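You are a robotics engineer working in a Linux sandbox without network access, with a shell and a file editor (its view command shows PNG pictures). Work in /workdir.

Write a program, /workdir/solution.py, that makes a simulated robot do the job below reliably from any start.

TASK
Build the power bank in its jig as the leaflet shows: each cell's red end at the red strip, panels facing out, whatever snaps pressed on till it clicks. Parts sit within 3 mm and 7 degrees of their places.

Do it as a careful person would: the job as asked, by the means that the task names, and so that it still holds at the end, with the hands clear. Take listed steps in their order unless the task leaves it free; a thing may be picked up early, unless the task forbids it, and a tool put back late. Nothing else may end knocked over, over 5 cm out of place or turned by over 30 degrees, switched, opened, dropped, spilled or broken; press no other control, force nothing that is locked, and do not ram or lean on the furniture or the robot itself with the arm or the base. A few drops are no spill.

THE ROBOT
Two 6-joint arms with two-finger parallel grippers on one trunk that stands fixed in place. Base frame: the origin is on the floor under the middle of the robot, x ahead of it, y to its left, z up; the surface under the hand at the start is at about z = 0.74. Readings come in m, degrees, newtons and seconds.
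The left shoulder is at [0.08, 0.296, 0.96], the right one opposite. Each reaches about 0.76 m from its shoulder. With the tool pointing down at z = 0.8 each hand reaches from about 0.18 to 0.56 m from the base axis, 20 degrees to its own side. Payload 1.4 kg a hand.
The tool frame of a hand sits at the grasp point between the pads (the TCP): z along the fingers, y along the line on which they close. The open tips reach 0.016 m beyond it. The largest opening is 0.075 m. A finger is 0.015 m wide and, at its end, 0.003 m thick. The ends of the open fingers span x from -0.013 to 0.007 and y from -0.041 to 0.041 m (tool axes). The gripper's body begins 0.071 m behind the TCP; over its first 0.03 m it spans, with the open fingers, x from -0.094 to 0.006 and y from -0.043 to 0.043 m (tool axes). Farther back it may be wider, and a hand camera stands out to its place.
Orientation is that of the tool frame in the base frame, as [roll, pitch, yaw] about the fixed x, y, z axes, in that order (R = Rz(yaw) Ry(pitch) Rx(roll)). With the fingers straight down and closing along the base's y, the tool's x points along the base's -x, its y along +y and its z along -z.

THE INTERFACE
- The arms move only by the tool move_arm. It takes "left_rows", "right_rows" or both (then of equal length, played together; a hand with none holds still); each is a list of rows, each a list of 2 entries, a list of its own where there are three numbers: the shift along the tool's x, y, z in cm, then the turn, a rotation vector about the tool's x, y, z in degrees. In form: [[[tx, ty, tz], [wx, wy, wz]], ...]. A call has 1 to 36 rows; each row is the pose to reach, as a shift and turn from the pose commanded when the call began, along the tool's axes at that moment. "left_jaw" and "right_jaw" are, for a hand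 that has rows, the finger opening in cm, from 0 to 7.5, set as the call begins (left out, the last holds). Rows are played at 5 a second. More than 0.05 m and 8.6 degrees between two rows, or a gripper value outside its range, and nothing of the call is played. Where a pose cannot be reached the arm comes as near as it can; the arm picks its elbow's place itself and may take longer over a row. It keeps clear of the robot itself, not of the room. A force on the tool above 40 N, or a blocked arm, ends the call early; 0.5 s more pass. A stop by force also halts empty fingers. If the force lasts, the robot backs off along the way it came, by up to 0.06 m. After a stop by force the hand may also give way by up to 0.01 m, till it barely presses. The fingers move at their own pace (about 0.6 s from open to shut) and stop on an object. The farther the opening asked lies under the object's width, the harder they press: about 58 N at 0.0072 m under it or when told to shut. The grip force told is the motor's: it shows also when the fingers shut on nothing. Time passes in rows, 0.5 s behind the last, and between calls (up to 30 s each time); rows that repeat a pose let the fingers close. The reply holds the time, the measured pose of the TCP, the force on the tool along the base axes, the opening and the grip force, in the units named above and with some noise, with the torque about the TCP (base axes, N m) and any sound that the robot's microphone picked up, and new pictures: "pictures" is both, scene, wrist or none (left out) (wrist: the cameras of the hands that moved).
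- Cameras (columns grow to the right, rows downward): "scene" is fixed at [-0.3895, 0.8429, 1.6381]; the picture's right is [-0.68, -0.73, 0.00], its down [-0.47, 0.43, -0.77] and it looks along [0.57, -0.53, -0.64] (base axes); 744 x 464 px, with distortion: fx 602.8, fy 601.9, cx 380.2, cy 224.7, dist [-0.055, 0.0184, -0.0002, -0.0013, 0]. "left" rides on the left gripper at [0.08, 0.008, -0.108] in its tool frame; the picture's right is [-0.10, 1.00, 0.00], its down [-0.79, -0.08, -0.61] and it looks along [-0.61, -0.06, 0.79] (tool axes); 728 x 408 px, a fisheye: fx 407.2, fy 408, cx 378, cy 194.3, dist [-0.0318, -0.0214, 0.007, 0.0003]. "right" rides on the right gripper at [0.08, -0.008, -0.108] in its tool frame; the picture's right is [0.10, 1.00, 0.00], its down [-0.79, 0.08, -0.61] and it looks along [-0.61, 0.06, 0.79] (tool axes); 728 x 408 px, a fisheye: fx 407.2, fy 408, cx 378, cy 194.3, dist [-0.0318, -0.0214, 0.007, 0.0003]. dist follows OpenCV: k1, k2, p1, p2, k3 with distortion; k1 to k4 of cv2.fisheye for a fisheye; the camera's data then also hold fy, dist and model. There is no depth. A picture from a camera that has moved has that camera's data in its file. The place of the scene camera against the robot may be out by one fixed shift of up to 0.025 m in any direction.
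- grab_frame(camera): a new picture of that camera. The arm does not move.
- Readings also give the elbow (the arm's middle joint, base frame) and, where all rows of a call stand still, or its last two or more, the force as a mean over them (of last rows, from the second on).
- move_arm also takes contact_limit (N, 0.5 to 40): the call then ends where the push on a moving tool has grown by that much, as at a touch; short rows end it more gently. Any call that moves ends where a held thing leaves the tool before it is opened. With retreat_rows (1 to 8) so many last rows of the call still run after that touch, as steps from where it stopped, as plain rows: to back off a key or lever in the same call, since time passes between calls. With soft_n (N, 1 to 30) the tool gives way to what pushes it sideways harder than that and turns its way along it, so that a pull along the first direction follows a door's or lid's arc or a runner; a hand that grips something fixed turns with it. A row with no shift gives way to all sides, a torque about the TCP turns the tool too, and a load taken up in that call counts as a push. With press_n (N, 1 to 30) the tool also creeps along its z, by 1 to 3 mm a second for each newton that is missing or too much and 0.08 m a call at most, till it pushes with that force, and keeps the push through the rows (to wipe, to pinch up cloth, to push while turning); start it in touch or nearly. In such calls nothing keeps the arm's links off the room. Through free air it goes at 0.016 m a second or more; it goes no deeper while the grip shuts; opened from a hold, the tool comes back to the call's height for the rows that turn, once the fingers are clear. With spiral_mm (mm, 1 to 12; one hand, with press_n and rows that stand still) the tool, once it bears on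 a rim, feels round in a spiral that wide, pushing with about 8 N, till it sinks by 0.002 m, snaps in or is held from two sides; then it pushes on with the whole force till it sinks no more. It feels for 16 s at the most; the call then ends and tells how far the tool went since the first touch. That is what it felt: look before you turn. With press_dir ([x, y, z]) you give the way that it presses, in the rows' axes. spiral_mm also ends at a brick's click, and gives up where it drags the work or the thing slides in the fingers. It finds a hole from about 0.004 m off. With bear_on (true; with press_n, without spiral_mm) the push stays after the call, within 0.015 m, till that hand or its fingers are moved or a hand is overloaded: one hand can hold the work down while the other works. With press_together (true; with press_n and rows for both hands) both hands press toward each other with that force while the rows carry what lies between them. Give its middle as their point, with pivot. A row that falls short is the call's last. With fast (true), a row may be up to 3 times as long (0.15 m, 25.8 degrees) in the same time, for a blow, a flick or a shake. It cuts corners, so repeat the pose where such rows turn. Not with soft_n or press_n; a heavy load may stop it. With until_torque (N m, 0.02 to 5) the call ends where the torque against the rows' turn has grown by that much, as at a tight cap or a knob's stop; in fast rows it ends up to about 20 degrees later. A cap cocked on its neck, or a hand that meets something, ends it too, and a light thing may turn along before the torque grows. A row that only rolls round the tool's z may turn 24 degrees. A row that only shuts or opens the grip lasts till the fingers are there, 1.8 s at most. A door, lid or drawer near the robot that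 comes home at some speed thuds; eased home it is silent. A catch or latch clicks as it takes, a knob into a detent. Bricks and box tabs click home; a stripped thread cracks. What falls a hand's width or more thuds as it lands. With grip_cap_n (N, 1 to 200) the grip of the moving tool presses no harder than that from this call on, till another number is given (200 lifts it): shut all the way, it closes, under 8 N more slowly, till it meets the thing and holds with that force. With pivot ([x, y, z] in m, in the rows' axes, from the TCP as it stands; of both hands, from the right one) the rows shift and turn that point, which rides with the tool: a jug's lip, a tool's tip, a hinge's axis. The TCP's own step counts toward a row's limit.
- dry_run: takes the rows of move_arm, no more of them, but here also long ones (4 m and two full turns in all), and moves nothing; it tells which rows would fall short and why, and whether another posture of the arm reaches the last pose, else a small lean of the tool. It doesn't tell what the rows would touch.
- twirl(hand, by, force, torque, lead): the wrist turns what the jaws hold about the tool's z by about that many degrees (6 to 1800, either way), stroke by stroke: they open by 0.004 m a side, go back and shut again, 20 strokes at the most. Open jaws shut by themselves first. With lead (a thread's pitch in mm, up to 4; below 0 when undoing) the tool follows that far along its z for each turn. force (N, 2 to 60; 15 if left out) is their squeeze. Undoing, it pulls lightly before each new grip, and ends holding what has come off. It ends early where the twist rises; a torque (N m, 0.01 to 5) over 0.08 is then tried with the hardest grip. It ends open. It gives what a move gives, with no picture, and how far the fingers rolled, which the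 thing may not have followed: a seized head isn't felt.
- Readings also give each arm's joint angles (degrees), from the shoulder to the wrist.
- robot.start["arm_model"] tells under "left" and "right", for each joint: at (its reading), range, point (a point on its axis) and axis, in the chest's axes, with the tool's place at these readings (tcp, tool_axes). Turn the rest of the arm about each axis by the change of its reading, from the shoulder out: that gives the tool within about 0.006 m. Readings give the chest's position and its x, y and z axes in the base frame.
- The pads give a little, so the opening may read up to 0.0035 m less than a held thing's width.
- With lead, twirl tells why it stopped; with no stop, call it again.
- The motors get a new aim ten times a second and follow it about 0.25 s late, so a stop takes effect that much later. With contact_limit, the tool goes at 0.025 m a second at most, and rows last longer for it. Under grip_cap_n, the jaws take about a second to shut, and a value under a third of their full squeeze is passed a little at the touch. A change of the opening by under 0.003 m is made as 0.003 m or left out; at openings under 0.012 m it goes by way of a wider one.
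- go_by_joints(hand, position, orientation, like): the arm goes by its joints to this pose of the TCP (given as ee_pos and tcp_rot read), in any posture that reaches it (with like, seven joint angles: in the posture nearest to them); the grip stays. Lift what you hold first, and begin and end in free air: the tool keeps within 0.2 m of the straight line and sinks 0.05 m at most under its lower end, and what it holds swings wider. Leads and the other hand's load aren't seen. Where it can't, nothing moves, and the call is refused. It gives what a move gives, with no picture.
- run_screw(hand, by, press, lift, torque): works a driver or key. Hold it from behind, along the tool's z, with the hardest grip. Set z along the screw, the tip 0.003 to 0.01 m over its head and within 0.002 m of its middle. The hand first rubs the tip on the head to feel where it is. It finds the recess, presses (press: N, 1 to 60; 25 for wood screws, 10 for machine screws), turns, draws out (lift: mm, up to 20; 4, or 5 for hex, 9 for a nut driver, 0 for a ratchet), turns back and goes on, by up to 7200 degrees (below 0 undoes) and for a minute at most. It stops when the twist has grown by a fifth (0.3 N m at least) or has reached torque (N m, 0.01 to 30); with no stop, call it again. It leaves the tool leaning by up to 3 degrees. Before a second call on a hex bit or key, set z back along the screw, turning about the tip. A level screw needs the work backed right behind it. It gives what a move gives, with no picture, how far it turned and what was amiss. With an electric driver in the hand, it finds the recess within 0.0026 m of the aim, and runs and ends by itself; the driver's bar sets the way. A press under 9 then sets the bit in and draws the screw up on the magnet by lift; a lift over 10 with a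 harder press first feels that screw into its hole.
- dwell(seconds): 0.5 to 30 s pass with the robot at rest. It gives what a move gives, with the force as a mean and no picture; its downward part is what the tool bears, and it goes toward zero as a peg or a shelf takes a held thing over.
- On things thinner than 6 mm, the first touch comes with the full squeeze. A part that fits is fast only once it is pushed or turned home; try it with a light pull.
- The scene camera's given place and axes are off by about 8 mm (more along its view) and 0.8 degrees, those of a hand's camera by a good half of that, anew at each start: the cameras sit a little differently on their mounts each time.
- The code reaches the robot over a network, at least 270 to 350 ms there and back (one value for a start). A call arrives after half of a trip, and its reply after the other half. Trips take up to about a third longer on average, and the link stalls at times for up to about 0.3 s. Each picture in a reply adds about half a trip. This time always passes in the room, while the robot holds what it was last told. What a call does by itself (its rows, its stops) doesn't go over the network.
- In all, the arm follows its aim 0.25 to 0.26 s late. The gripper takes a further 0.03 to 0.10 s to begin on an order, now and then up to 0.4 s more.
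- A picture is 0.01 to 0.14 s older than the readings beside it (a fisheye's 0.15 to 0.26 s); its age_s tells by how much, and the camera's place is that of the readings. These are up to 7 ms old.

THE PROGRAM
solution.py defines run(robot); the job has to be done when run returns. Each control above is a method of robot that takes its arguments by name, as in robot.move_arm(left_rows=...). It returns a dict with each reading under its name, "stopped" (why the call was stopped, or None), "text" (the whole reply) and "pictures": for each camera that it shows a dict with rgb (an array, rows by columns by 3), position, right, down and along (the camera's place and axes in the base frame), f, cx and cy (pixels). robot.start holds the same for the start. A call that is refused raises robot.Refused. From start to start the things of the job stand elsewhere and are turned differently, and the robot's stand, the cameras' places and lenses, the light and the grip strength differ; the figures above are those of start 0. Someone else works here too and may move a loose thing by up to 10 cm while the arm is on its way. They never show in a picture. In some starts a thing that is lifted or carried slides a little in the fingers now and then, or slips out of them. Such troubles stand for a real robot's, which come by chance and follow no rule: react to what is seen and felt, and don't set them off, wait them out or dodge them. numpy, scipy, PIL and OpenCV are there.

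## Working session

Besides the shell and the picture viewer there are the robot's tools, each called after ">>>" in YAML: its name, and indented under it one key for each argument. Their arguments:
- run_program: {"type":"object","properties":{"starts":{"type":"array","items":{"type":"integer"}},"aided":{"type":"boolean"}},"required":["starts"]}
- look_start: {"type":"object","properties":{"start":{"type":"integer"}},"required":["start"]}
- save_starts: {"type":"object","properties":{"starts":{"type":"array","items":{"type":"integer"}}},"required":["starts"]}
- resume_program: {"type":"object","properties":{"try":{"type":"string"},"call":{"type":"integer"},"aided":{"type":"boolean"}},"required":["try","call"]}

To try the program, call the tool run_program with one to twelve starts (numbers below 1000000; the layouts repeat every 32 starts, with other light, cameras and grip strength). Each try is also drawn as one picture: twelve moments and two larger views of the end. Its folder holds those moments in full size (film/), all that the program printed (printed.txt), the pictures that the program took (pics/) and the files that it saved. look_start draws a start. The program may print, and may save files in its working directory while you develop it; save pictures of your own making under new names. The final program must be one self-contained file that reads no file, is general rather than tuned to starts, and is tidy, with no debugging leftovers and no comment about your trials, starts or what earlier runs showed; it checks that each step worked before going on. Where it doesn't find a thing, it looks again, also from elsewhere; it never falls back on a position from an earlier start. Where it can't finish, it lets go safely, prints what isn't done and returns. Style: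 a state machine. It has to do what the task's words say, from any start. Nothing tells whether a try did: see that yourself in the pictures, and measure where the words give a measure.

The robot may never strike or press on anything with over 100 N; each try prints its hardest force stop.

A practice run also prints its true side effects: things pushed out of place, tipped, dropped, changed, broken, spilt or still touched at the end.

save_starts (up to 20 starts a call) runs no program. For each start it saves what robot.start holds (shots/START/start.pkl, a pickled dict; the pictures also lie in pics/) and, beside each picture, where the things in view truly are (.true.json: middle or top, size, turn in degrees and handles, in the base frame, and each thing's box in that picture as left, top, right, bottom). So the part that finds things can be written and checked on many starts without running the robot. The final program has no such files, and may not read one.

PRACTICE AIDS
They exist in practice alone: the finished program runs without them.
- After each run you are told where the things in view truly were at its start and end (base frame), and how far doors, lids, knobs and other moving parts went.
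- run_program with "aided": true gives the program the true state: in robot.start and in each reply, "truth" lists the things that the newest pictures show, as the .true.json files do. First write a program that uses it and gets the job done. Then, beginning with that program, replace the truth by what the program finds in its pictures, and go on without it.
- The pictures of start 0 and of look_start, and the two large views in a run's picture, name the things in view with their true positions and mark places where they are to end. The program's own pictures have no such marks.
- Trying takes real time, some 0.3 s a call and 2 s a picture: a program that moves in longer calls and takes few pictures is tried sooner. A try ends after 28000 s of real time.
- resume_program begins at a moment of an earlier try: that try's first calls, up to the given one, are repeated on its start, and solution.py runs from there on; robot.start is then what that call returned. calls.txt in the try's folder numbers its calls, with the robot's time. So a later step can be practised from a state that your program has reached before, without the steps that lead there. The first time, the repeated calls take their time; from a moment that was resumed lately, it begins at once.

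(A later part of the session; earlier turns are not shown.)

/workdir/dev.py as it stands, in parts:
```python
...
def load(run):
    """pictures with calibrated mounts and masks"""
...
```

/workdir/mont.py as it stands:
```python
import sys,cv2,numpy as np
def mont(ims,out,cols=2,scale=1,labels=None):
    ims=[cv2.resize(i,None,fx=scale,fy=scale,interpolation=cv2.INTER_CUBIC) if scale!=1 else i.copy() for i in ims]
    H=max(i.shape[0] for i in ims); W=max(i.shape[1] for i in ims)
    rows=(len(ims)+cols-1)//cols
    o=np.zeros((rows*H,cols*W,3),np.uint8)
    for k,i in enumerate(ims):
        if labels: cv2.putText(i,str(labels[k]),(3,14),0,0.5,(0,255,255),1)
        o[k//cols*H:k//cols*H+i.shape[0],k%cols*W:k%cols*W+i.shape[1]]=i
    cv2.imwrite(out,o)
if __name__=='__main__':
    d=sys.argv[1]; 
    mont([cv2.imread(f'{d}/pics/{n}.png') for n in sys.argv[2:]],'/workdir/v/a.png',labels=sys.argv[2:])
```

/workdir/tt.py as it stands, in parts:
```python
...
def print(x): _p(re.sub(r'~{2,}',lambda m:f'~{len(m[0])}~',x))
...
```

View /workdir/v/a.png

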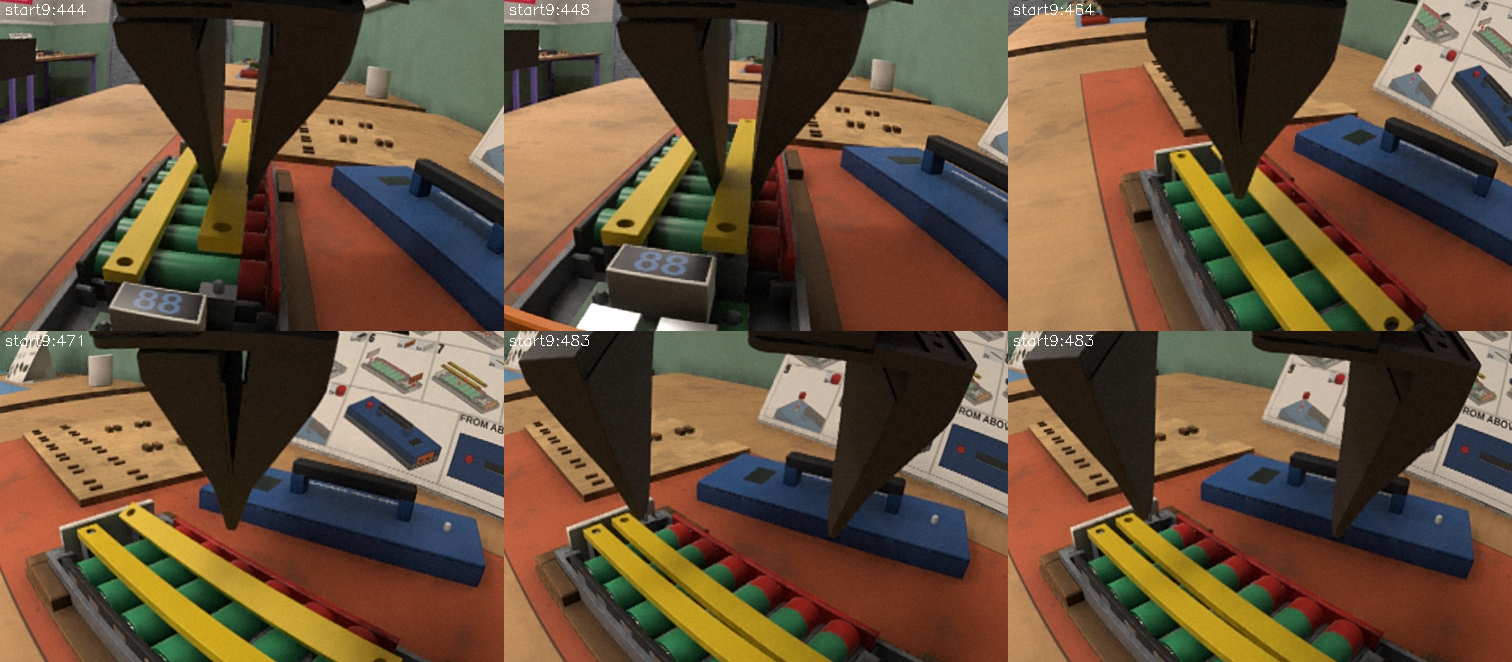

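```bash
cd /workdir && sed -n '/^\[401\]/,/^\[45[6-9]\]/p' runs/029_start11/trace.txt | grep -v "settle" | cut -c1-170 | head -60; echo; sed -n '/^\[507\]/,$p' runs/029_start14/trace.txt | grep -v "settle\|fit" | cut -c1-170;  python3 show.py s=0.9 cols=3 029_start11:414,417,424,427,439,449
```

```text
[401]     fit housing 0.65 n591 d -0.6 -1.2 0.6 -0.2 0.4 0.4
[401]     fit tray 0.56 n735 d 0.4 0.2 0.2 -0.0 -0.1 0.1
[401]   reexamine 0.57 0.61 d 1.3 -7.4 8.3 -0.0 -3.2 -0.4 
[401] inspect port_panel right c0.6 final r0 p14 at 0 -3 19 open 17.6 true 459 -150 760 y-90 t0 (est 455.0 -150.8 761.0) 1s
[410]   grip 0.0 -> 3.1 F 53.7
[412]     fit part 0.55 n62 d 0.1 -0.5 0.5 -0.3 -0.3 -0.1
[412]    gauge d 0.0 -0.0 -0.0 -0.0 -0.0 0.0 true 457 -151 802 y-90 t0 (est 453.5 -151.9 802.3)
[414]     fit part 0.43 n61 d 0.1 -0.6 0.5 -0.3 -0.3 -0.1
[414]     fit part 0.41 n66 d 0.2 -2.9 3.0 -5.0 -0.2 -0.0
[414]    gauge d 0.0 -0.0 -0.0 -0.0 -0.0 0.0 
[414]     fit housing 0.50 n900 d -0.7 -1.1 0.1 -0.3 0.1 0.2
[414]   measure True 2.3 1.5 29.7 0.3 0.2 -0.2 true 476 -15 791 y-90 t1 (est 471.9 -14.9 790.7)
[417]     fit part 0.46 n62 d 0.1 -0.8 0.5 -0.4 -0.3 -0.1
[417]     fit part 0.48 n67 d 0.2 -3.6 3.3 -5.6 -0.2 0.0
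[417]    gauge d 0.0 -0.0 0.0 0.0 0.0 -0.0 
[417]     fit housing 0.50 n900 d -0.6 -0.6 0.5 -0.3 0.2 0.1
[417]   measure True -0.4 -0.7 15.6 0.0 0.0 -0.1 true 473 -12 777 y-90 t0 (est 469.9 -12.2 776.7)
[419]   hop 0.0 0.0 -> 1.0 -1.6 5.1 -0.1 ends 5.1 5.1 F [-0.7, -1.8, -0.8]
[420]   rub 1.0 -1.6 0.0 0.0 -> 1.6 -2.9 0.5 0.0 ends 0.5 0.4 F [-2.6, -1.6, 0.4]
[420]   rubbed True
[422]   grip 6.5 -> 6.0 F 0.3
[425]     fit housing 0.45 n900 d 0.6 0.4 0.9 -0.1 0.1 -0.1
[425]   in_seat 0.39 0.60 d 2.1 -3.5 3.4 -1.5 -0.8 -0.3 true 471 -14 762 y-90 t6 (est 467.5 -15.8 765.3)
[427]     fit housing 0.51 n900 d -1.2 -0.9 0.7 -0.1 0.2 0.1
[427]     fit tray 0.66 n900 d -0.7 0.1 0.6 -0.2 0.1 0.2
[427]     fit housing 0.47 n900 d -0.9 -1.0 0.8 -0.2 0.1 0.1
[427]   in_seat 0.36 0.59 d 0.0 0.0 0.0 0.0 0.0 0.0 true 471 -14 762 y-90 t6 (est 470.0 -12.2 761.7)
[427] ** check -> plan setbacks 1.0 true 471 -14 762 y-90 t6 (est 470.0 -12.2 761.7)
[427] PLAN port_panel left c0.6 final r-1 p12 at 0 -3 19 open 17.6 t=905 0s
[430]     fit housing 0.55 n900 d 0.6 -1.5 0.2 -0.5 -0.0 0.0
[430]     fit tray 0.67 n900 d 0.9 -0.2 0.7 -0.4 -0.0 0.2
[430]   reexamine 0.56 0.64 d -0.5 -1.0 -0.8 -0.3 0.1 0.1 
[430]   reexamine 0.45 0.64 d -1.9 -3.0 2.0 -1.5 5.8 -0.1 
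[433]     fit housing 0.51 n900 d -0.2 -0.3 -0.0 -0.2 0.1 -0.1
[433]     fit tray 0.61 n614 d 0.2 -0.3 0.4 -0.3 -0.0 -0.1
[433]   reexamine 0.52 0.58 d -1.4 -3.4 4.1 -0.3 0.5 -0.2 
[433]   reexamine 0.62 0.58 d -1.1 -10.7 15.5 -4.0 5.4 -0.1 
[433]   reexamine 0.52 0.56 d -0.5 -2.4 1.8 -0.1 0.1 0.1 
[433] ** inspect -> plan setbacks 2.0 true 471 -14 762 y-90 t6 (est 474.2 -14.2 752.3)
[433] ** plan -> draw_near setbacks 2.0 true 471 -14 762 y-90 t6 (est 474.2 -14.2 752.3)
[436]   reexamine 0.53 0.56 d 2.5 -4.0 4.0 -0.2 -0.4 -0.1 
[436]   reexamine 0.57 0.56 d 0.9 -3.7 7.9 -2.4 -3.7 -1.3 
[436] ** draw_near -> plan setbacks 2.5 true 471 -14 762 y-90 t6 (est 469.1 -18.9 752.3)
[436] PLAN port_panel right c1.6 final r5 p14 at 0 -3 19 open 12.0 t=957 1s
[439]     fit housing 0.51 n900 d -0.9 -1.0 0.0 -0.1 0.1 0.0
[439]     fit tray 0.59 n740 d -0.7 -0.6 0.3 -0.2 0.2 0.2
[439]   reexamine 0.48 0.59 d -3.3 -9.4 18.2 0.6 3.4 0.2 
[439] inspect port_panel right c0.6 final r0 p14 at 0 -3 19 open 17.6 true 471 -14 762 y-90 t6 (est 459.1 -16.2 771.1) 1s
[444]   grip 0.0 -> 2.6 F 53.9
[446]     fit part 0.31 n69 d -0.2 -2.3 -0.2 -0.5 0.1 -0.4
[446]    gauge d -0.1 -1.2 -0.1 -0.2 0.0 -0.2 true 468 -16 801 y-90 t5 (est 456.0 -18.4 810.5)
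[448]     fit part 0.25 n70 d -0.1 -2.4 -0.3 -0.4 0.1 -0.4
[448]     fit part 0.20 n76 d -0.0 -13.4 -0.2 -10.3 -0.1 -0.2
[448]    gauge d 0.0 -0.0 0.0 -0.0 -0.0 -0.0 
[448]     fit housing 0.51 n900 d 2.2 0.7 0.1 -0.3 0.0 -0.1
[448]   measure True -3.0 -1.0 28.2 0.5 0.3 0.1 true 483 -10 781 y-90 t5 (est 470.6 -12.1 789.4)
[451]     fit part 0.22 n70 d -0.1 -2.4 -0.4 -0.4 0.1 -0.3
[451]     fit part 0.18 n84 d -0.0 -10.1 -1.4 -7.4 -0.1 -0.3
[451]    gauge d 0.0 -0.0 0.0 0.0 0.0 0.0 
[451]     fit housing 0.51 n900 d 2.4 0.8 0.1 -0.2 0.1 -0.1

[507]   reexamine 0.70 1.00 d 0.7 0.8 -1.8 -0.1 -0.2 -15.3 
[507]   reexamine 0.70 1.00 d 1.1 0.7 -2.6 -0.6 -0.5 -0.5 
[507]   reexamine 0.70 1.00 d 0.2 -0.3 -0.7 -0.8 -0.1 -0.0 
[507]   reexamine 0.47 1.00 d 1.4 -1.2 0.1 -8.1 -16.7 0.1 
[507]   reexamine 0.46 1.00 d -0.8 -0.1 0.6 -14.3 -7.1 -0.0 
[507]   reexamine 0.49 1.00 d 2.0 -0.3 -1.0 -3.8 -10.3 0.3 
[507]   reexamine 0.48 1.00 d 1.1 0.3 -0.5 1.6 -9.8 -0.1 
[507] inspect button left c0.6 final r0 p0 at 0 0 14 open 28.7 true 331 -32 745 y-91 t0 (est 331.7 -31.3 745.1) 11s
[516]   grip 0.0 -> 13.6 F 53.2
[518]    gauge d -0.2 -0.0 -0.0 -0.0 0.0 0.0 true 331 -33 787 y-90 t0 (est 330.7 -32.7 785.4)
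[520]    gauge d -0.3 0.0 0.2 -0.0 0.1 0.0 
[520]   measure True 2.1 -2.6 22.6 -0.1 -0.2 -0.0 true 420 116 807 y162 t0 (est 420.5 116.7 805.4)
[523]    gauge d -0.0 0.0 0.0 -0.0 -0.0 0.0 
[523]   measure True 0.4 -0.4 11.9 0.0 -0.2 0.1 true 422 117 796 y162 t0 (est 423.0 118.4 794.7)
[525]   hop 4.5 0.0 -> 2.8 -0.6 0.6 -0.1 ends 0.6 0.6 F [-0.1, 0.0, 1.1]
[526]   rub 2.8 -0.6 0.0 0.0 -> 2.8 -1.0 0.3 -0.0 ends 0.3 0.3 F [-0.7, 0.6, 2.6]
[526]   rubbed True
[528]    !! heard: snap
[528]   grip 25.6 -> 25.5 F 0.1
[529] END release button done t=1167
```

View /workdir/v/a.png

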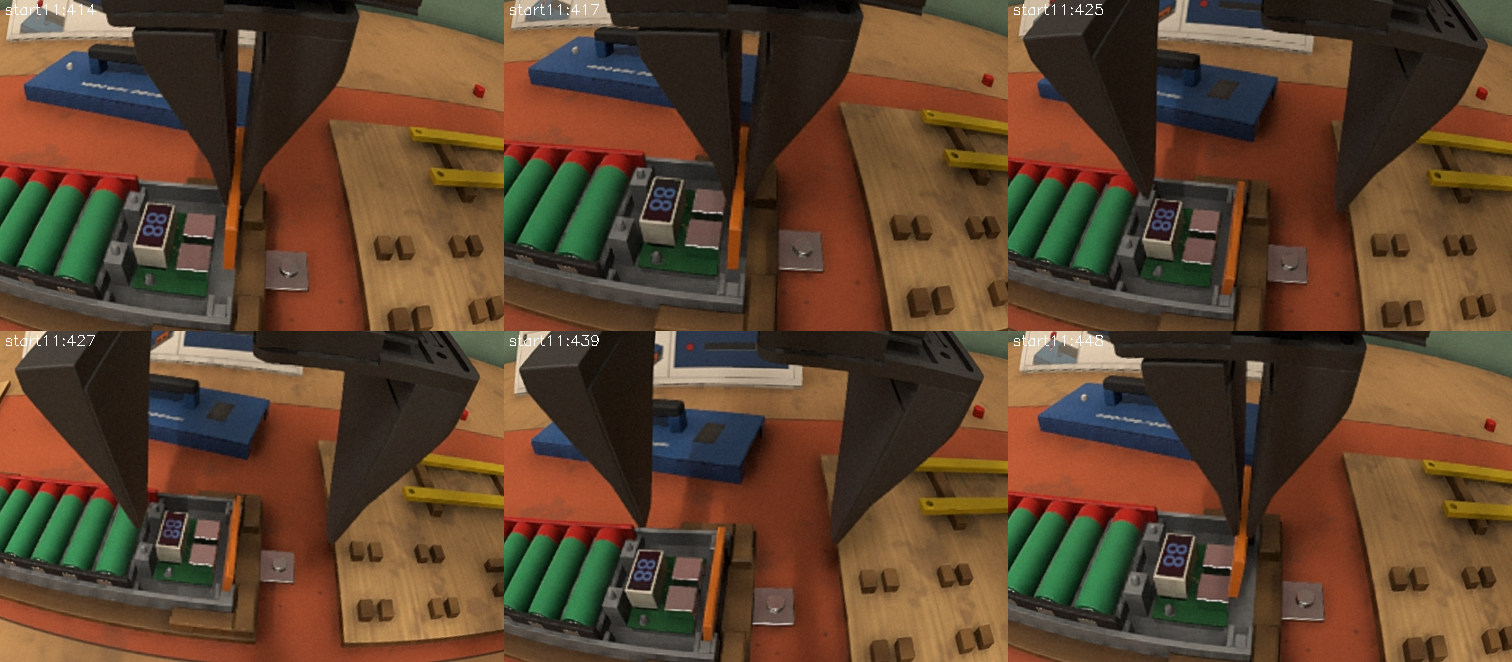

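```bash
cd /workdir && cat src/d_models.py | sed -n 1,129p; cat off.py; python3 - <<'E'
import json
for t in json.load(open(sorted(__import__('glob').glob('/workdir/shots/0/pics/*scene*.true.json'))[0])):
    if isinstance(t,dict): print(t['name'],t.get('size'))
E
```

```text
# ---------------------------------------------------------------- what the things look like (mm)
# All frames are turned like the housing's: x toward its port end, y toward its red side, z up.

GREY, FLOOR, METAL = (150, 152, 152), (122, 124, 124), (135, 126, 120)
WOOD, DARK_WOOD, PEG = (190, 140, 80), (125, 85, 48), (100, 65, 35)
RED, BLACK, WHITE, ORANGE = (185, 32, 26), (46, 44, 42), (208, 198, 185), (220, 100, 15)
GREEN, DARK_GREEN, YELLOW, BLUE, BRASS = (55, 160, 85), (25, 115, 55), (205, 175, 20), (40, 80, 140), (205, 160, 95)
SCREEN, GLOW, DIGIT, LAMP_RIM = (35, 35, 42), (35, 37, 48), (70, 110, 180), (140, 135, 130)
MIRRORED, MIRRORED_WOOD, HOLE, BORE = (25, 80, 40), (130, 105, 85), (35, 25, 20), (90, 12, 10)
BOTH = (-1, 1)
BAY, PITCH, LID_SEAT = -18.0, 22.17, 41.4
BAYS = [BAY + (i - 2.5) * PITCH for i in range(6)]


def jig_shape():
    boxes = [(-119, 119, -53.9, 53.9, 0, 6, DARK_WOOD)]
    for s in BOTH:
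        for e in BOTH:
            boxes += [(109.7 * e, 119.8 * e, 22.1 * s, 52.1 * s, 6, 13.2, DARK_WOOD),
                      (75.2 * e, 109.7 * e, 41.7 * s, 52.1 * s, 6, 13.2, DARK_WOOD)]
    tabs = [(119 * e, 145 * e, -11, 11, 0, 2, METAL) for e in BOTH]
    return Shape(boxes + tabs, [(2, (134 * e, 0, 4), 4.5, 2, METAL) for e in BOTH])


def housing_shape():
    """Its origin lies on the table under its middle."""
    boxes, pins = [(-108, 108, -40, 40, 6, 9, FLOOR)], []
    boxes += [(BAY + i * PITCH - 1.3, BAY + i * PITCH + 1.3, -32.5, 32.5, 9, 17.6, GREY) for i in range(-3, 4)]
    for s in BOTH:
        boxes += [(BAY - 3 * PITCH, BAY + 3 * PITCH, 22 * s, 31 * s, 9, 9.05, RED if s > 0 else BLACK),
                  (-108, 108, 37.05 * s, 40.05 * s, 6, 19.9, GREY), (63.5, 95.5, 15 * s, 24 * s, 9, 12.95, GREY)]
        pins.append((2, (71, 19.3 * s, 15.1), 1.6, 2.15, GREY))
        for e in BOTH:
            post, stop = BAY + 74 * e, BAY + 72 * e
            pins.append((2, (post, 16 * s, 29.6), 1.8, 1.9, GREY))
            boxes += [(post - 4, post + 4, 10 * s, 22 * s, 9, 27.7, GREY),
                      (stop - 1.35, stop + 1.35, 30.2 * s, 37.05 * s, 9, 17.5, GREY),
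                      (106 * e, 108 * e, 26 * s, 37.05 * s, 9, 19.7, GREY),
                      (98.1 * e, 100.8 * e, 26 * s, 37.05 * s, 9, 19.7, GREY),
                      (100.8 * e, 106 * e, 30.6 * s, 37.05 * s, 9, 19.7, GREY)]
    return Shape(boxes, pins)


def cell_tray_shape():
    """Its origin lies on the table under the red strip's holder."""
    boxes = [(-139.3, 139.3, -161, 28.1, 0, 8, WOOD)]
    for s in BOTH:
        for e in BOTH:
            boxes += [(48.2 * e, 62 * e, y + 2.4 * s, y + 10.3 * s, 8, 14.1, DARK_WOOD) for y in (0, -46)]
            for x in np.arange(-120, 121, 48) + 8.2 * s:
                boxes.append((x - 1.8, x + 1.8, 16.3 * e - 120, 27.7 * e - 120, 8, 11.2, PEG))
    return Shape(boxes)


def part_tray_shape():
    """Its origin lies on the table under the circuit board's holder."""
    boxes = [(-134.6, 144.4, -41, 148.3, 0, 8, WOOD)]
    for s in BOTH:
        boxes += [(5 + 45.2 * s, 5 + 54.9 * s, 61.7, 136.4, 8, 15.7, DARK_WOOD), (-10, 10, 7 * s, 15 * s, 8, 15.7, DARK_WOOD)]
        boxes += [(x + 2.7 * s, x + 10.5 * s, 16.1 * e, 27.9 * e, 8, 14.1, DARK_WOOD) for x in (-115, -65) for e in BOTH]
    return Shape(boxes)


def strip_shape(colour):
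    pads = [(x - BAY - 4.5, x - BAY + 4.5, -1.85, 1.85, -5.2, 6.4, BRASS) for x in BAYS]
    return Shape([(-70, 70, -1.62, 1.62, -8.6, 8.6, colour)] + pads)


def cell_shape():
    return Shape(cylinders=[(1, (0, -4.95, 0), 8.9, 27.55, GREEN), (1, (0, 27.55, 0), 8.9, 4.95, RED),
                            (1, (0, -32.5, 0), 7, 0.05, (170, 130, 90)), (1, (0, 32.5, 0), 4.2, 0.05, (150, 110, 75))])


def gloom_shape():
    """The shadow on the ribs round a cell in its bay."""
    return Shape([(-PITCH / 2 - 1.3, PITCH / 2 + 1.3, -32.5, 32.5, -0.4, -0.35, BLACK)])


def board_shape():
    """The sides of the ports mirror the board."""
    boxes = [(-17, 17, -24, 24, -5, -3.6, DARK_GREEN), (-14.85, -3.2, -13, 13, -3.6, -0.9, BLACK)]
    for s in BOTH:
        boxes += [(2.8, 16.95, 2.25 * s, 16.7 * s, -3.6, 4.65, MIRRORED), (2.8, 17, 2.25 * s, 16.7 * s, 4.65, 4.7, METAL),
                  (16.95, 17, 2.25 * s, 16.7 * s, -3.6, 4.65, MIRRORED_WOOD), (17, 17.05, 3.4 * s, 15.6 * s, -2, 3.2, HOLE)]
    return Shape(boxes, [(2, (-8.85, 19.5 * s, -3.6), 2.46, 0.05, (150, 110, 75)) for s in BOTH], step=1.5)


def display_shape():
    eights = [(2, (1.95 * e, 3.67 * s, z), radius, 0.02, colour) for s in BOTH for e in BOTH
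              for z, radius, colour in ((7.0, 2.88, DIGIT), (7.04, 1.08, GLOW))]
    return Shape([(-7, 7, -13.5, 13.5, -6.9, 6.9, WHITE), (-5.67, 5.67, -12.14, 12.14, 6.9, 6.93, SCREEN),
                  (-5, 5, -7, 7, 6.93, 6.96, GLOW)], eights, step=1)


def lamp_panel_shape():
    lamps = [(0, (-out, y, 0), radius, 0.05, colour) for y in (-15.2, 0, 15.2)
             for out, radius, colour in ((1.8, 6.4, LAMP_RIM), (1.85, 3.1, YELLOW))]
    return Shape([(-1.8, 1.8, -30, 30, -12.1, 12.1, WHITE)], lamps, step=1.5)


def port_panel_shape():
    ports = [(1.8, 1.85, 3.4 * s, 15.6 * s, -6.3, -0.5, BLACK) for s in BOTH]
    return Shape([(-1.8, 1.8, -30, 30, -12.1, 12.1, ORANGE)] + ports, step=1.5)


def bar_shape():
    return Shape([(-80, 80, -6, 6, -2.5, 2.5, YELLOW)], [(2, (74.1 * s, 0, 2.5), 2.47, 0.05, (85, 70, 25)) for s in BOTH])


def lid_shape(z=0.0, beneath=()):
    boxes = [(-108, 108, -39.8, 39.8, -6.5, -3.5, BLUE), (-47.5, 47.5, -6.6, 6.6, 12.7, 21.4, BLACK),
             (62, 80, -16, 16, -3.5, -3.45, BLACK)]
    for s in BOTH:
        boxes += [(37.3 * s, 47.7 * s, -5.5, 5.5, -3.5, 12.7, BLUE), (-108, 108, 26 * s, 39.8 * s, -21.5, -6.5, BLUE)]
    return Shape([(*box[:4], box[4] + z, box[5] + z, box[6]) for box in boxes] + list(beneath),
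                 [(2, (-78.2, 0, z - 0.8), 2.45, 2.7, WHITE)])


def closed_shape():
    """The housing with its panels and its lid on."""
    return lid_shape(LID_SEAT, [(-108, 108, -40, 40, 6, 9, GREY), (-108, 108, 26, 40, 9, 19.9, GREY),
                                (-108, 108, -40, -26, 9, 19.9, GREY), (-105.2, 0, -30, 30, 9, 33.2, WHITE),
                                (0, 105.2, -30, 30, 9, 33.2, ORANGE)])


def button_shape():
    return Shape(cylinders=[(2, (0, 0, 0), 7.35, 5.25, RED), (2, (0, 0, -5.25), 3.0, 0.03, BORE)], step=1)
# offline access to a run's states and pictures
import sys,glob,pickle,json,os,time
from show import picfiles
_src=''.join(open(f).read() for f in sorted(glob.glob('/workdir/src/*.py')))
open('/tmp/_all.py','w').write(_src); exec(compile(_src,'/tmp/_all.py','exec'),globals())
_t=open('/workdir/tail.py').read(); exec(_t[:_t.index('#TRACE')],globals())
from dev import overlay
from functools import lru_cache
@lru_cache(8)
def log(run): 
    L=pickle.load(open(f'/workdir/runs/{run}/log.pkl','rb'))
    try: off=int(open(f'/workdir/runs/{run}/off.txt').read())
    except Exception: off=0
    return {n+1+off:l for n,l in enumerate(L)},picfiles(run)[0]
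def state(run,call,name=''):
    F=[f for f in sorted(glob.glob(f'/workdir/runs/{run}/st/*{name}.pkl'),key=lambda f:(os.path.basename(f)[:4],os.path.getmtime(f))) if int(os.path.basename(f)[:4])<=call]
    return _load(F[-1])
def view_of(job,run,call):
    L,P=log(run); r=L[call][2]; (h,p),=r['pictures'].items()
    for a in job.rig.arms: a.read(r)
    arm=[a for a in job.rig.arms if a.hand==h][0]
    _Dev.truth=r.get('truth') or []
    return View(arm,{**p,'rgb':cv2.imread(P[call])[...,::-1]}).mask_fingers()
def draw(view,items,s=3,crop=True,gain=1.3,pad=25):
    return overlay(view,[visible_edges(view,sh,T,view.up,ot).pixels for sh,T,ot in items],s,crop,gain,pad=pad)
def save(ims,path='/workdir/v/a.png',cols=3):
    H=max(i.shape[0] for i in ims); rows=[np.hstack([np.pad(i,((0,H-i.shape[0]),(0,4),(0,0))) for i in ims[k:k+cols]]) for k in range(0,len(ims),cols)]
    W=max(r.shape[1] for r in rows); cv2.imwrite(path,np.vstack([np.pad(r,((0,4),(0,W-r.shape[1]),(0,0))) for r in rows]))
_load=_load; V=_v; U=_U; true=_true; Dev=_Dev
```

```bash
cd /workdir && cat src/b_vision.py
```

```text
# ---------------------------------------------------------------- pictures and model fitting

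OPPONENT = np.array([[0.33, 0.45, 0.22], [0.9, -0.9, 0.0], [0.35, 0.35, -0.7]], np.float32)
BACKDROP = np.array([175, 115, 70.0])


class Picture:
    """One fisheye picture of a hand's camera."""

    def __init__(self, data):
        self.rgb = np.ascontiguousarray(data["rgb"])
        self.focal = np.array([data["f"], data["fy"]])
        self.centre = np.array([data["cx"], data["cy"]])
        self.dist = data["dist"]
        self.height, self.width = self.rgb.shape[:2]
        self.tones = self.rgb.astype(np.float32) @ OPPONENT.T
        self.hidden = np.zeros((self.height, self.width), np.uint8)

    def bend(self, angle):
        a2, k = angle * angle, self.dist
        return 1 + a2 * (k[0] + a2 * (k[1] + a2 * (k[2] + a2 * k[3])))

    def project(self, points):
        side = np.maximum(np.hypot(points[..., 0], points[..., 1]), 1e-12)
        angle = np.arctan2(side, points[..., 2])
        scale = angle * self.bend(np.minimum(angle, 1.3)) / side
        return points[..., :2] * scale[..., None] * self.focal + self.centre

    def rays(self, pixels):
        xy = (pixels - self.centre) / self.focal
        radius = np.maximum(np.hypot(xy[..., 0], xy[..., 1]), 1e-12)
        angle = radius
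        for _ in range(6):
            angle = radius / self.bend(np.minimum(angle, 1.3))
        return np.concatenate([xy * (np.sin(angle) / radius)[..., None], np.cos(angle)[..., None]], -1)

    def shows(self, pixels, border=4):
        u, v = np.round(pixels[..., 0]).astype(int), np.round(pixels[..., 1]).astype(int)
        inside = (u >= border) & (u < self.width - border) & (v >= border) & (v < self.height - border)
        return inside & (self.hidden[v.clip(0, self.height - 1), u.clip(0, self.width - 1)] == 0)

    def sample(self, image, pixels):
        pixels = pixels.astype(np.float32)
        return cv2.remap(image, pixels[..., 0], pixels[..., 1], cv2.INTER_LINEAR, borderMode=cv2.BORDER_REPLICATE)


class Shape:
    """A rigid thing made of coloured boxes (x0, x1, y0, y1, z0, z1, colour) and
    cylinders (axis, centre, radius, half length, colour), in millimetres."""

    def __init__(self, boxes=(), cylinders=(), step=2.0):
        self.recipe = list(boxes), list(cylinders)
        limits = np.array([b[:6] for b in boxes], float).reshape(-1, 3, 2) * MM
        self.low, self.high = limits.min(2), limits.max(2)
        self.colours = np.array([b[6] for b in boxes], float).reshape(-1, 3)
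        self.cylinders = [(a, np.array(c) * MM, r * MM, h * MM, np.array(col, float)) for a, c, r, h, col in cylinders]
        self.step = step * MM
        points, tangents = [], []
        for low, high in zip(self.low, self.high):
            for a in range(3):
                along = self.stations(low[a], high[a])
                b, c = (a + 1) % 3, (a + 2) % 3
                for vb in {low[b], high[b]} if high[b] - low[b] > 0.1 * MM else {high[b]}:
                    for vc in {low[c], high[c]} if high[c] - low[c] > 0.1 * MM else {high[c]}:
                        p = np.zeros((len(along), 3))
                        p[:, a], p[:, b], p[:, c] = along, vb, vc
                        points.append(p)
                        tangents.append(np.tile(np.eye(3)[a], (len(along), 1)))
        for a, centre, radius, half, _ in self.cylinders:
            u, v, w = np.roll(np.eye(3), -a - 1, 0)
            phi = np.linspace(0, 2 * np.pi, max(12, int(2 * np.pi * radius / self.step)), endpoint=False)[:, None]
            for end in (-half, half) if half > 0.1 * MM else (half,):
                points.append(centre + end * w + radius * (np.cos(phi) * u + np.sin(phi) * v))
                tangents.append(np.cos(phi) * v - np.sin(phi) * u)
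        self.points, self.tangents = np.vstack(points), np.vstack(tangents)
        self.bounds = np.array([self.points.min(0), self.points.max(0)])
        self.corners = np.array(np.meshgrid(*self.bounds.T)).reshape(3, -1).T

    def joined(self, other, place=0 * X):
        """This shape together with another one at that place."""
        offset, (boxes, cylinders) = place / MM, other.recipe
        return Shape(self.recipe[0] + [(*box[:6] + np.repeat(offset, 2), box[6]) for box in boxes],
                     self.recipe[1] + [(a, centre + offset, *rest) for a, centre, *rest in cylinders])

    def stations(self, start, end):
        if end - start < 1.8 * MM:
            return np.zeros(0)
        count = max(1, int(round((end - start) / self.step)))
        return start + (np.arange(count) + 0.5) * (end - start) / count

    def edges(self, eye):
        """Points and tangents of all edges, with the outlines of the cylinders as seen from the eye."""
        points, tangents = [self.points], [self.tangents]
        for a, centre, radius, half, _ in self.cylinders:
            w = np.eye(3)[a]
            out = (eye - centre) * (1 - w)
            along = self.stations(-half, half)[:, None]
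            if norm(out) > radius:
                c = radius / norm(out)
                for side in (-1, 1):
                    rim = c * unit(out) + side * np.sqrt(1 - c * c) * np.cross(w, unit(out))
                    points.append(centre + radius * rim + along * w)
                    tangents.append(np.tile(w, (len(along), 1)))
        return np.vstack(points), np.vstack(tangents)

    def distance(self, points):
        """A lower bound on each point's distance from the shape; negative inside it."""
        gap = np.full(points.shape[:-1], np.inf)
        for low, high in zip(self.low, self.high):
            gap = np.minimum(gap, np.maximum(low - points, points - high).max(-1))
        for a, centre, radius, half, _ in self.cylinders:
            offset = points - centre
            gap = np.minimum(gap, np.maximum(np.linalg.norm(np.delete(offset, a, -1), axis=-1) - radius,
                                             np.abs(offset[..., a]) - half))
        return gap

    def cast(self, eye, rays):
        """Distance, colour and surface normal where each ray first meets the shape."""
        count = len(rays)
        depth, colour, normal = np.full(count, np.inf), np.zeros((count, 3)), np.zeros((count, 3))
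        slope = 1 / np.where(np.abs(rays) < 1e-9, 1e-9, rays)
        t0, t1 = (self.bounds[0] - MM - eye) * slope, (self.bounds[1] + MM - eye) * slope
        near = np.flatnonzero(np.minimum(t0, t1).max(1) <= np.maximum(t0, t1).min(1))
        if len(self.low) and len(near):
            s = slope[near].astype(np.float32)
            lo, hi = (self.low - eye).astype(np.float32), (self.high - eye).astype(np.float32)
            enter, leave = np.float32(0), np.float32(np.inf)
            for a in range(3):
                t0, t1 = s[:, a, None] * lo[:, a], s[:, a, None] * hi[:, a]
                enter, leave = np.maximum(enter, np.minimum(t0, t1)), np.minimum(leave, np.maximum(t0, t1))
            enter[(enter > leave) | (enter <= 0)] = np.inf
            box = enter.argmin(1)
            depth[near], colour[near] = enter[np.arange(len(near)), box], self.colours[box]
            face = np.minimum(s * lo[box], s * hi[box]).argmax(1)
            normal[near, face] = -np.sign(rays[near, face])
        for a, centre, radius, half, paint in self.cylinders if len(near) else ():
            w = np.eye(3)[a]
            o, d = (eye - centre) * (1 - w), rays[near] * (1 - w)
            qa, qb = np.maximum((d * d).sum(1), 1e-12), d @ o
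            disc = qb * qb - qa * (o @ o - radius * radius)
            root = np.sqrt(np.maximum(disc, 0))
            side_in, side_out = (-qb - root) / qa, (-qb + root) / qa
            t0, t1 = (centre[a] - half - eye[a]) * slope[near, a], (centre[a] + half - eye[a]) * slope[near, a]
            t = np.maximum(side_in, np.minimum(t0, t1))
            hit = (disc > 0) & (t <= np.minimum(side_out, np.maximum(t0, t1))) & (t > 0) & (t < depth[near])
            facing = np.where((t > side_in)[:, None], -np.sign(slope[near, a, None]) * w, (o + t[:, None] * d) / radius)
            depth[near[hit]], colour[near[hit]], normal[near[hit]] = t[hit], paint, facing[hit]
        return depth, colour, normal


def render(bodies, rays, up):
    """Distance, expected colour and body number along rays; bodies are (shape, pose in the camera)."""
    depth, colour, owner = np.full(len(rays), np.inf), np.tile(BACKDROP, (len(rays), 1)), np.full(len(rays), -1)
    for number, (shape, T) in enumerate(bodies):
        t, paint, normal = shape.cast(inv(T)[:3, 3], rays @ T[:3, :3])
        hit = t < depth
        light = 0.6 + 0.4 * np.maximum(normal[hit] @ (up @ T[:3, :3]), -0.3)
        depth[hit], colour[hit], owner[hit] = t[hit], paint[hit] * light[:, None], number
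    return depth, colour, owner


class Edges:
    """Model edges in a picture: where they should be, and how they move with the model's pose."""

    def __init__(self, picture, T, points, tangents):
        seen = apply(T, points)
        self.points, self.seen, self.pixels = points, seen, picture.project(seen)
        step = 1e-5
        grad = np.stack([picture.project(seen + step * T[:3, a]) - self.pixels for a in range(3)], -1) / step
        self.along = unit(np.einsum("nij,nj->ni", grad, tangents))
        self.across = self.along[:, ::-1] * [-1, 1]
        gain = np.einsum("ni,nij->nj", self.across, grad)
        self.jacobian = np.hstack([gain, np.cross(points, gain)])
        self.contrast = np.zeros((len(points), 3))

    def keep(self, chosen):
        for name, value in vars(self).items():
            setattr(self, name, value[chosen])
        return self

    def search(self, picture, reach):
        """Offsets (pixels) and merits of the three best colour steps across each edge."""
        offsets = np.arange(-reach - 2, reach + 2.1, 0.5)
        line = self.pixels[:, None] + offsets[:, None] * self.across[:, None]
        profile = sum(picture.sample(picture.tones, line + s * self.along[:, None]) for s in (-1.4, 0, 1.4)) / 3
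        slope = (profile[:, 3:-1] - profile[:, 1:-3]) / 2 + (profile[:, 4:] - profile[:, :-4]) / 4
        response = np.einsum("nkc,nc->nk", slope, unit(self.contrast))
        before, here, after = response[:, :-2], response[:, 1:-1], response[:, 2:]
        agreement = here / np.maximum(np.linalg.norm(slope[:, 1:-1], axis=2), 1e-6)
        faint = 2.0 + 0.07 * np.linalg.norm(self.contrast, axis=1)[:, None]
        merit = here * here / (here * here + faint * faint) * agreement * agreement
        merit *= (here > before) & (here >= after) & (here > 1.5) & picture.shows(line[:, 3:-3], 2)
        best = np.argsort(-merit, 1)[:, :3]
        fine = 0.25 * (after - before) / np.maximum(2 * here - before - after, 1e-6)
        return np.take_along_axis(offsets[3:-3] + fine.clip(-0.5, 0.5), best, 1), np.take_along_axis(merit, best, 1)


def visible_edges(picture, shape, T, up, others=(), limit=900):
    """The edges of a shape at the pose T (in the camera) that the picture should show."""
    points, tangents = shape.edges(inv(T)[:3, 3])
    seen = apply(T, points)
    chosen = picture.shows(picture.project(seen)) & (np.abs((unit(seen) * (tangents @ T[:3, :3].T)).sum(1)) < 0.95)
    points, tangents, seen = points[chosen], tangents[chosen], seen[chosen]
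    bodies = [(shape, T)] + list(others)
    clear = render(bodies, unit(seen), up)[0] > np.linalg.norm(seen, axis=1) - 0.4 * MM
    edges = Edges(picture, T, points[clear], tangents[clear])
    sides = [render(bodies, picture.rays(edges.pixels + s * edges.across), up) for s in (-1.6, -0.3, 0.3, 1.6)]
    edges.contrast = (sides[2][1] - sides[1][1]) @ OPPONENT.T
    wide = (sides[3][1] - sides[0][1]) @ OPPONENT.T
    strength = np.linalg.norm(edges.contrast, axis=1)
    lone = np.linalg.norm(wide - edges.contrast, axis=1) < 0.6 * strength
    own = (sides[1][2] == 0) | (sides[2][2] == 0)
    good = np.flatnonzero((strength > 14) & lone & own)
    return edges.keep(good[np.linspace(0, len(good) - 1, min(limit, len(good))).astype(int)])


def align(jacobian, offsets, merits, information, pull, start, widths):
    """The small motion that best lays the edges on the steps found, held by a Gaussian prior."""
    motion = start
    for width in widths:
        miss = offsets - (jacobian @ motion)[:, None]
        likeness = merits * np.exp(-0.5 * (miss / width) ** 2)
        share = likeness / (likeness.sum(1, keepdims=True) + 0.08)
        noise = max(1.0, 1.5 * width) ** 2
        hessian = information + (jacobian.T * (share.sum(1) / noise)) @ jacobian
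        motion = np.linalg.solve(hessian, information @ pull + jacobian.T @ (share * offsets).sum(1) / noise)
    miss = offsets - (jacobian @ motion)[:, None]
    match = (merits * np.exp(-0.5 * (miss / 0.9) ** 2)).max(1)
    return motion, hessian, match


class Fit:
    """A fitted pose in the camera, its covariance in its own frame, and how well the picture bears it out."""

    def __init__(self, T, cov, score=0.0, count=0, cost=0.0):
        self.T, self.cov, self.score, self.count, self.cost = T, cov, score, count, cost

    @property
    def merit(self):
        return self.score * self.count / (self.count + 12) - 0.004 * self.cost


def fit_edges(picture, edges_at, prior, cov, rivals=3):
    """Finds the pose near the prior at which the edges given by edges_at(pose) match the picture."""
    information = np.linalg.inv(cov)
    edges = edges_at(prior)
    if len(edges.points) < 8:
        return Fit(prior, cov)
    blur = np.sqrt(np.einsum("ni,ij,nj->n", edges.jacobian, cov, edges.jacobian))
    reach = int(np.clip(3 * np.percentile(blur, 80) + 3, 5, 45))
    offsets, merits = edges.search(picture, reach)
    few = np.linspace(0, len(offsets) - 1, min(len(offsets), 200)).astype(int)
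    width = max(1.5, reach / 10)
    grid = np.arange(-reach - 1, reach + 2)
    table = (merits[few, :, None] * np.exp(-0.5 * ((offsets[few, :, None] - grid) / width) ** 2)).max(1)
    draws = np.random.default_rng(0).normal(size=(3000, 6)) * np.linspace(0, 1.5, 3000)[:, None] ** 0.3
    motions = draws @ np.linalg.cholesky(cov).T
    moved = motions @ edges.jacobian[few].T
    votes = table[np.arange(len(few)), np.round(moved + reach + 1).astype(int).clip(0, len(grid) - 1)].mean(1)
    votes -= 0.002 * (draws * draws).sum(1)
    trials = []
    for _ in range(8):
        top = votes.argmax()
        motion, _, match = align(edges.jacobian[few], offsets[few], merits[few], information, np.zeros(6),
                                 motions[top], (1.5 * width, width, width, 1.3, 1.0))
        trials.append((match.mean() - 0.002 * motion @ information @ motion, motion))
        votes[np.abs(moved - moved[top]).mean(1) < 1.2 * width] = -np.inf
    fits, tried = [], []
    trials.sort(key=lambda trial: -trial[0])
    for vote, motion in trials:
        fresh = all(np.abs(edges.jacobian @ (motion - other)).mean() > 1.2 for other in tried)
        if fresh and len(tried) < rivals and vote > trials[0][0] - 0.12:
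            tried.append(motion)
            fits.append(refine_edges(picture, edges_at, prior, cov, prior @ from_twist(motion)))
    return max(fits, key=lambda f: f.merit)


def refine_edges(picture, edges_at, prior, cov, T):
    information = np.linalg.inv(cov)
    fit = Fit(prior, cov)
    for reach, widths in ((6, (2.5, 1.8, 1.3, 1.0)), (4, (1.3, 1.0, 0.8, 0.8)), (4, (1.0, 0.8, 0.8))):
        edges = edges_at(T)
        if len(edges.points) < 8:
            return Fit(prior, cov)
        offsets, merits = edges.search(picture, reach)
        motion, hessian, match = align(edges.jacobian, offsets, merits, information, to_twist(inv(T) @ prior),
                                       np.zeros(6), widths)
        T = T @ from_twist(motion)
        away = to_twist(inv(prior) @ T)
        weight = np.minimum(np.linalg.norm(edges.contrast, axis=1), 70)
        fit = Fit(T, np.linalg.inv(hessian), match @ weight / weight.sum(), len(match), away @ information @ away)
        if reach == 4 and np.abs(edges.jacobian @ motion).mean() < 0.25:
            break
    return fit


def fit_shape(picture, shape, prior, cov, up, others=(), rivals=3):
    """Fits a shape to a picture; the other bodies, given as they lie about the prior, move along with it."""
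    def edges_at(T):
        return visible_edges(picture, shape, T, up, [(other, T @ inv(prior) @ at) for other, at in others])

    return fit_edges(picture, edges_at, prior, cov, rivals)


def support(picture, shape, T, up, others):
    """How well a picture bears out a shape at just that pose."""
    edges = visible_edges(picture, shape, T, up, others)
    if not len(edges.points):
        return 0.0
    offsets, merits = edges.search(picture, 4)
    return (merits * np.exp(-0.5 * (offsets / 1.2) ** 2)).max(1).sum() / (len(offsets) + 20)


def along_ray(T, mm):
    """Covariance of a pose T in the camera that is in doubt only in its distance."""
    ray = np.r_[unit(T[:3, 3]) @ T[:3, :3], np.zeros(3)]
    return np.outer(ray, ray) * (mm * MM) ** 2
```

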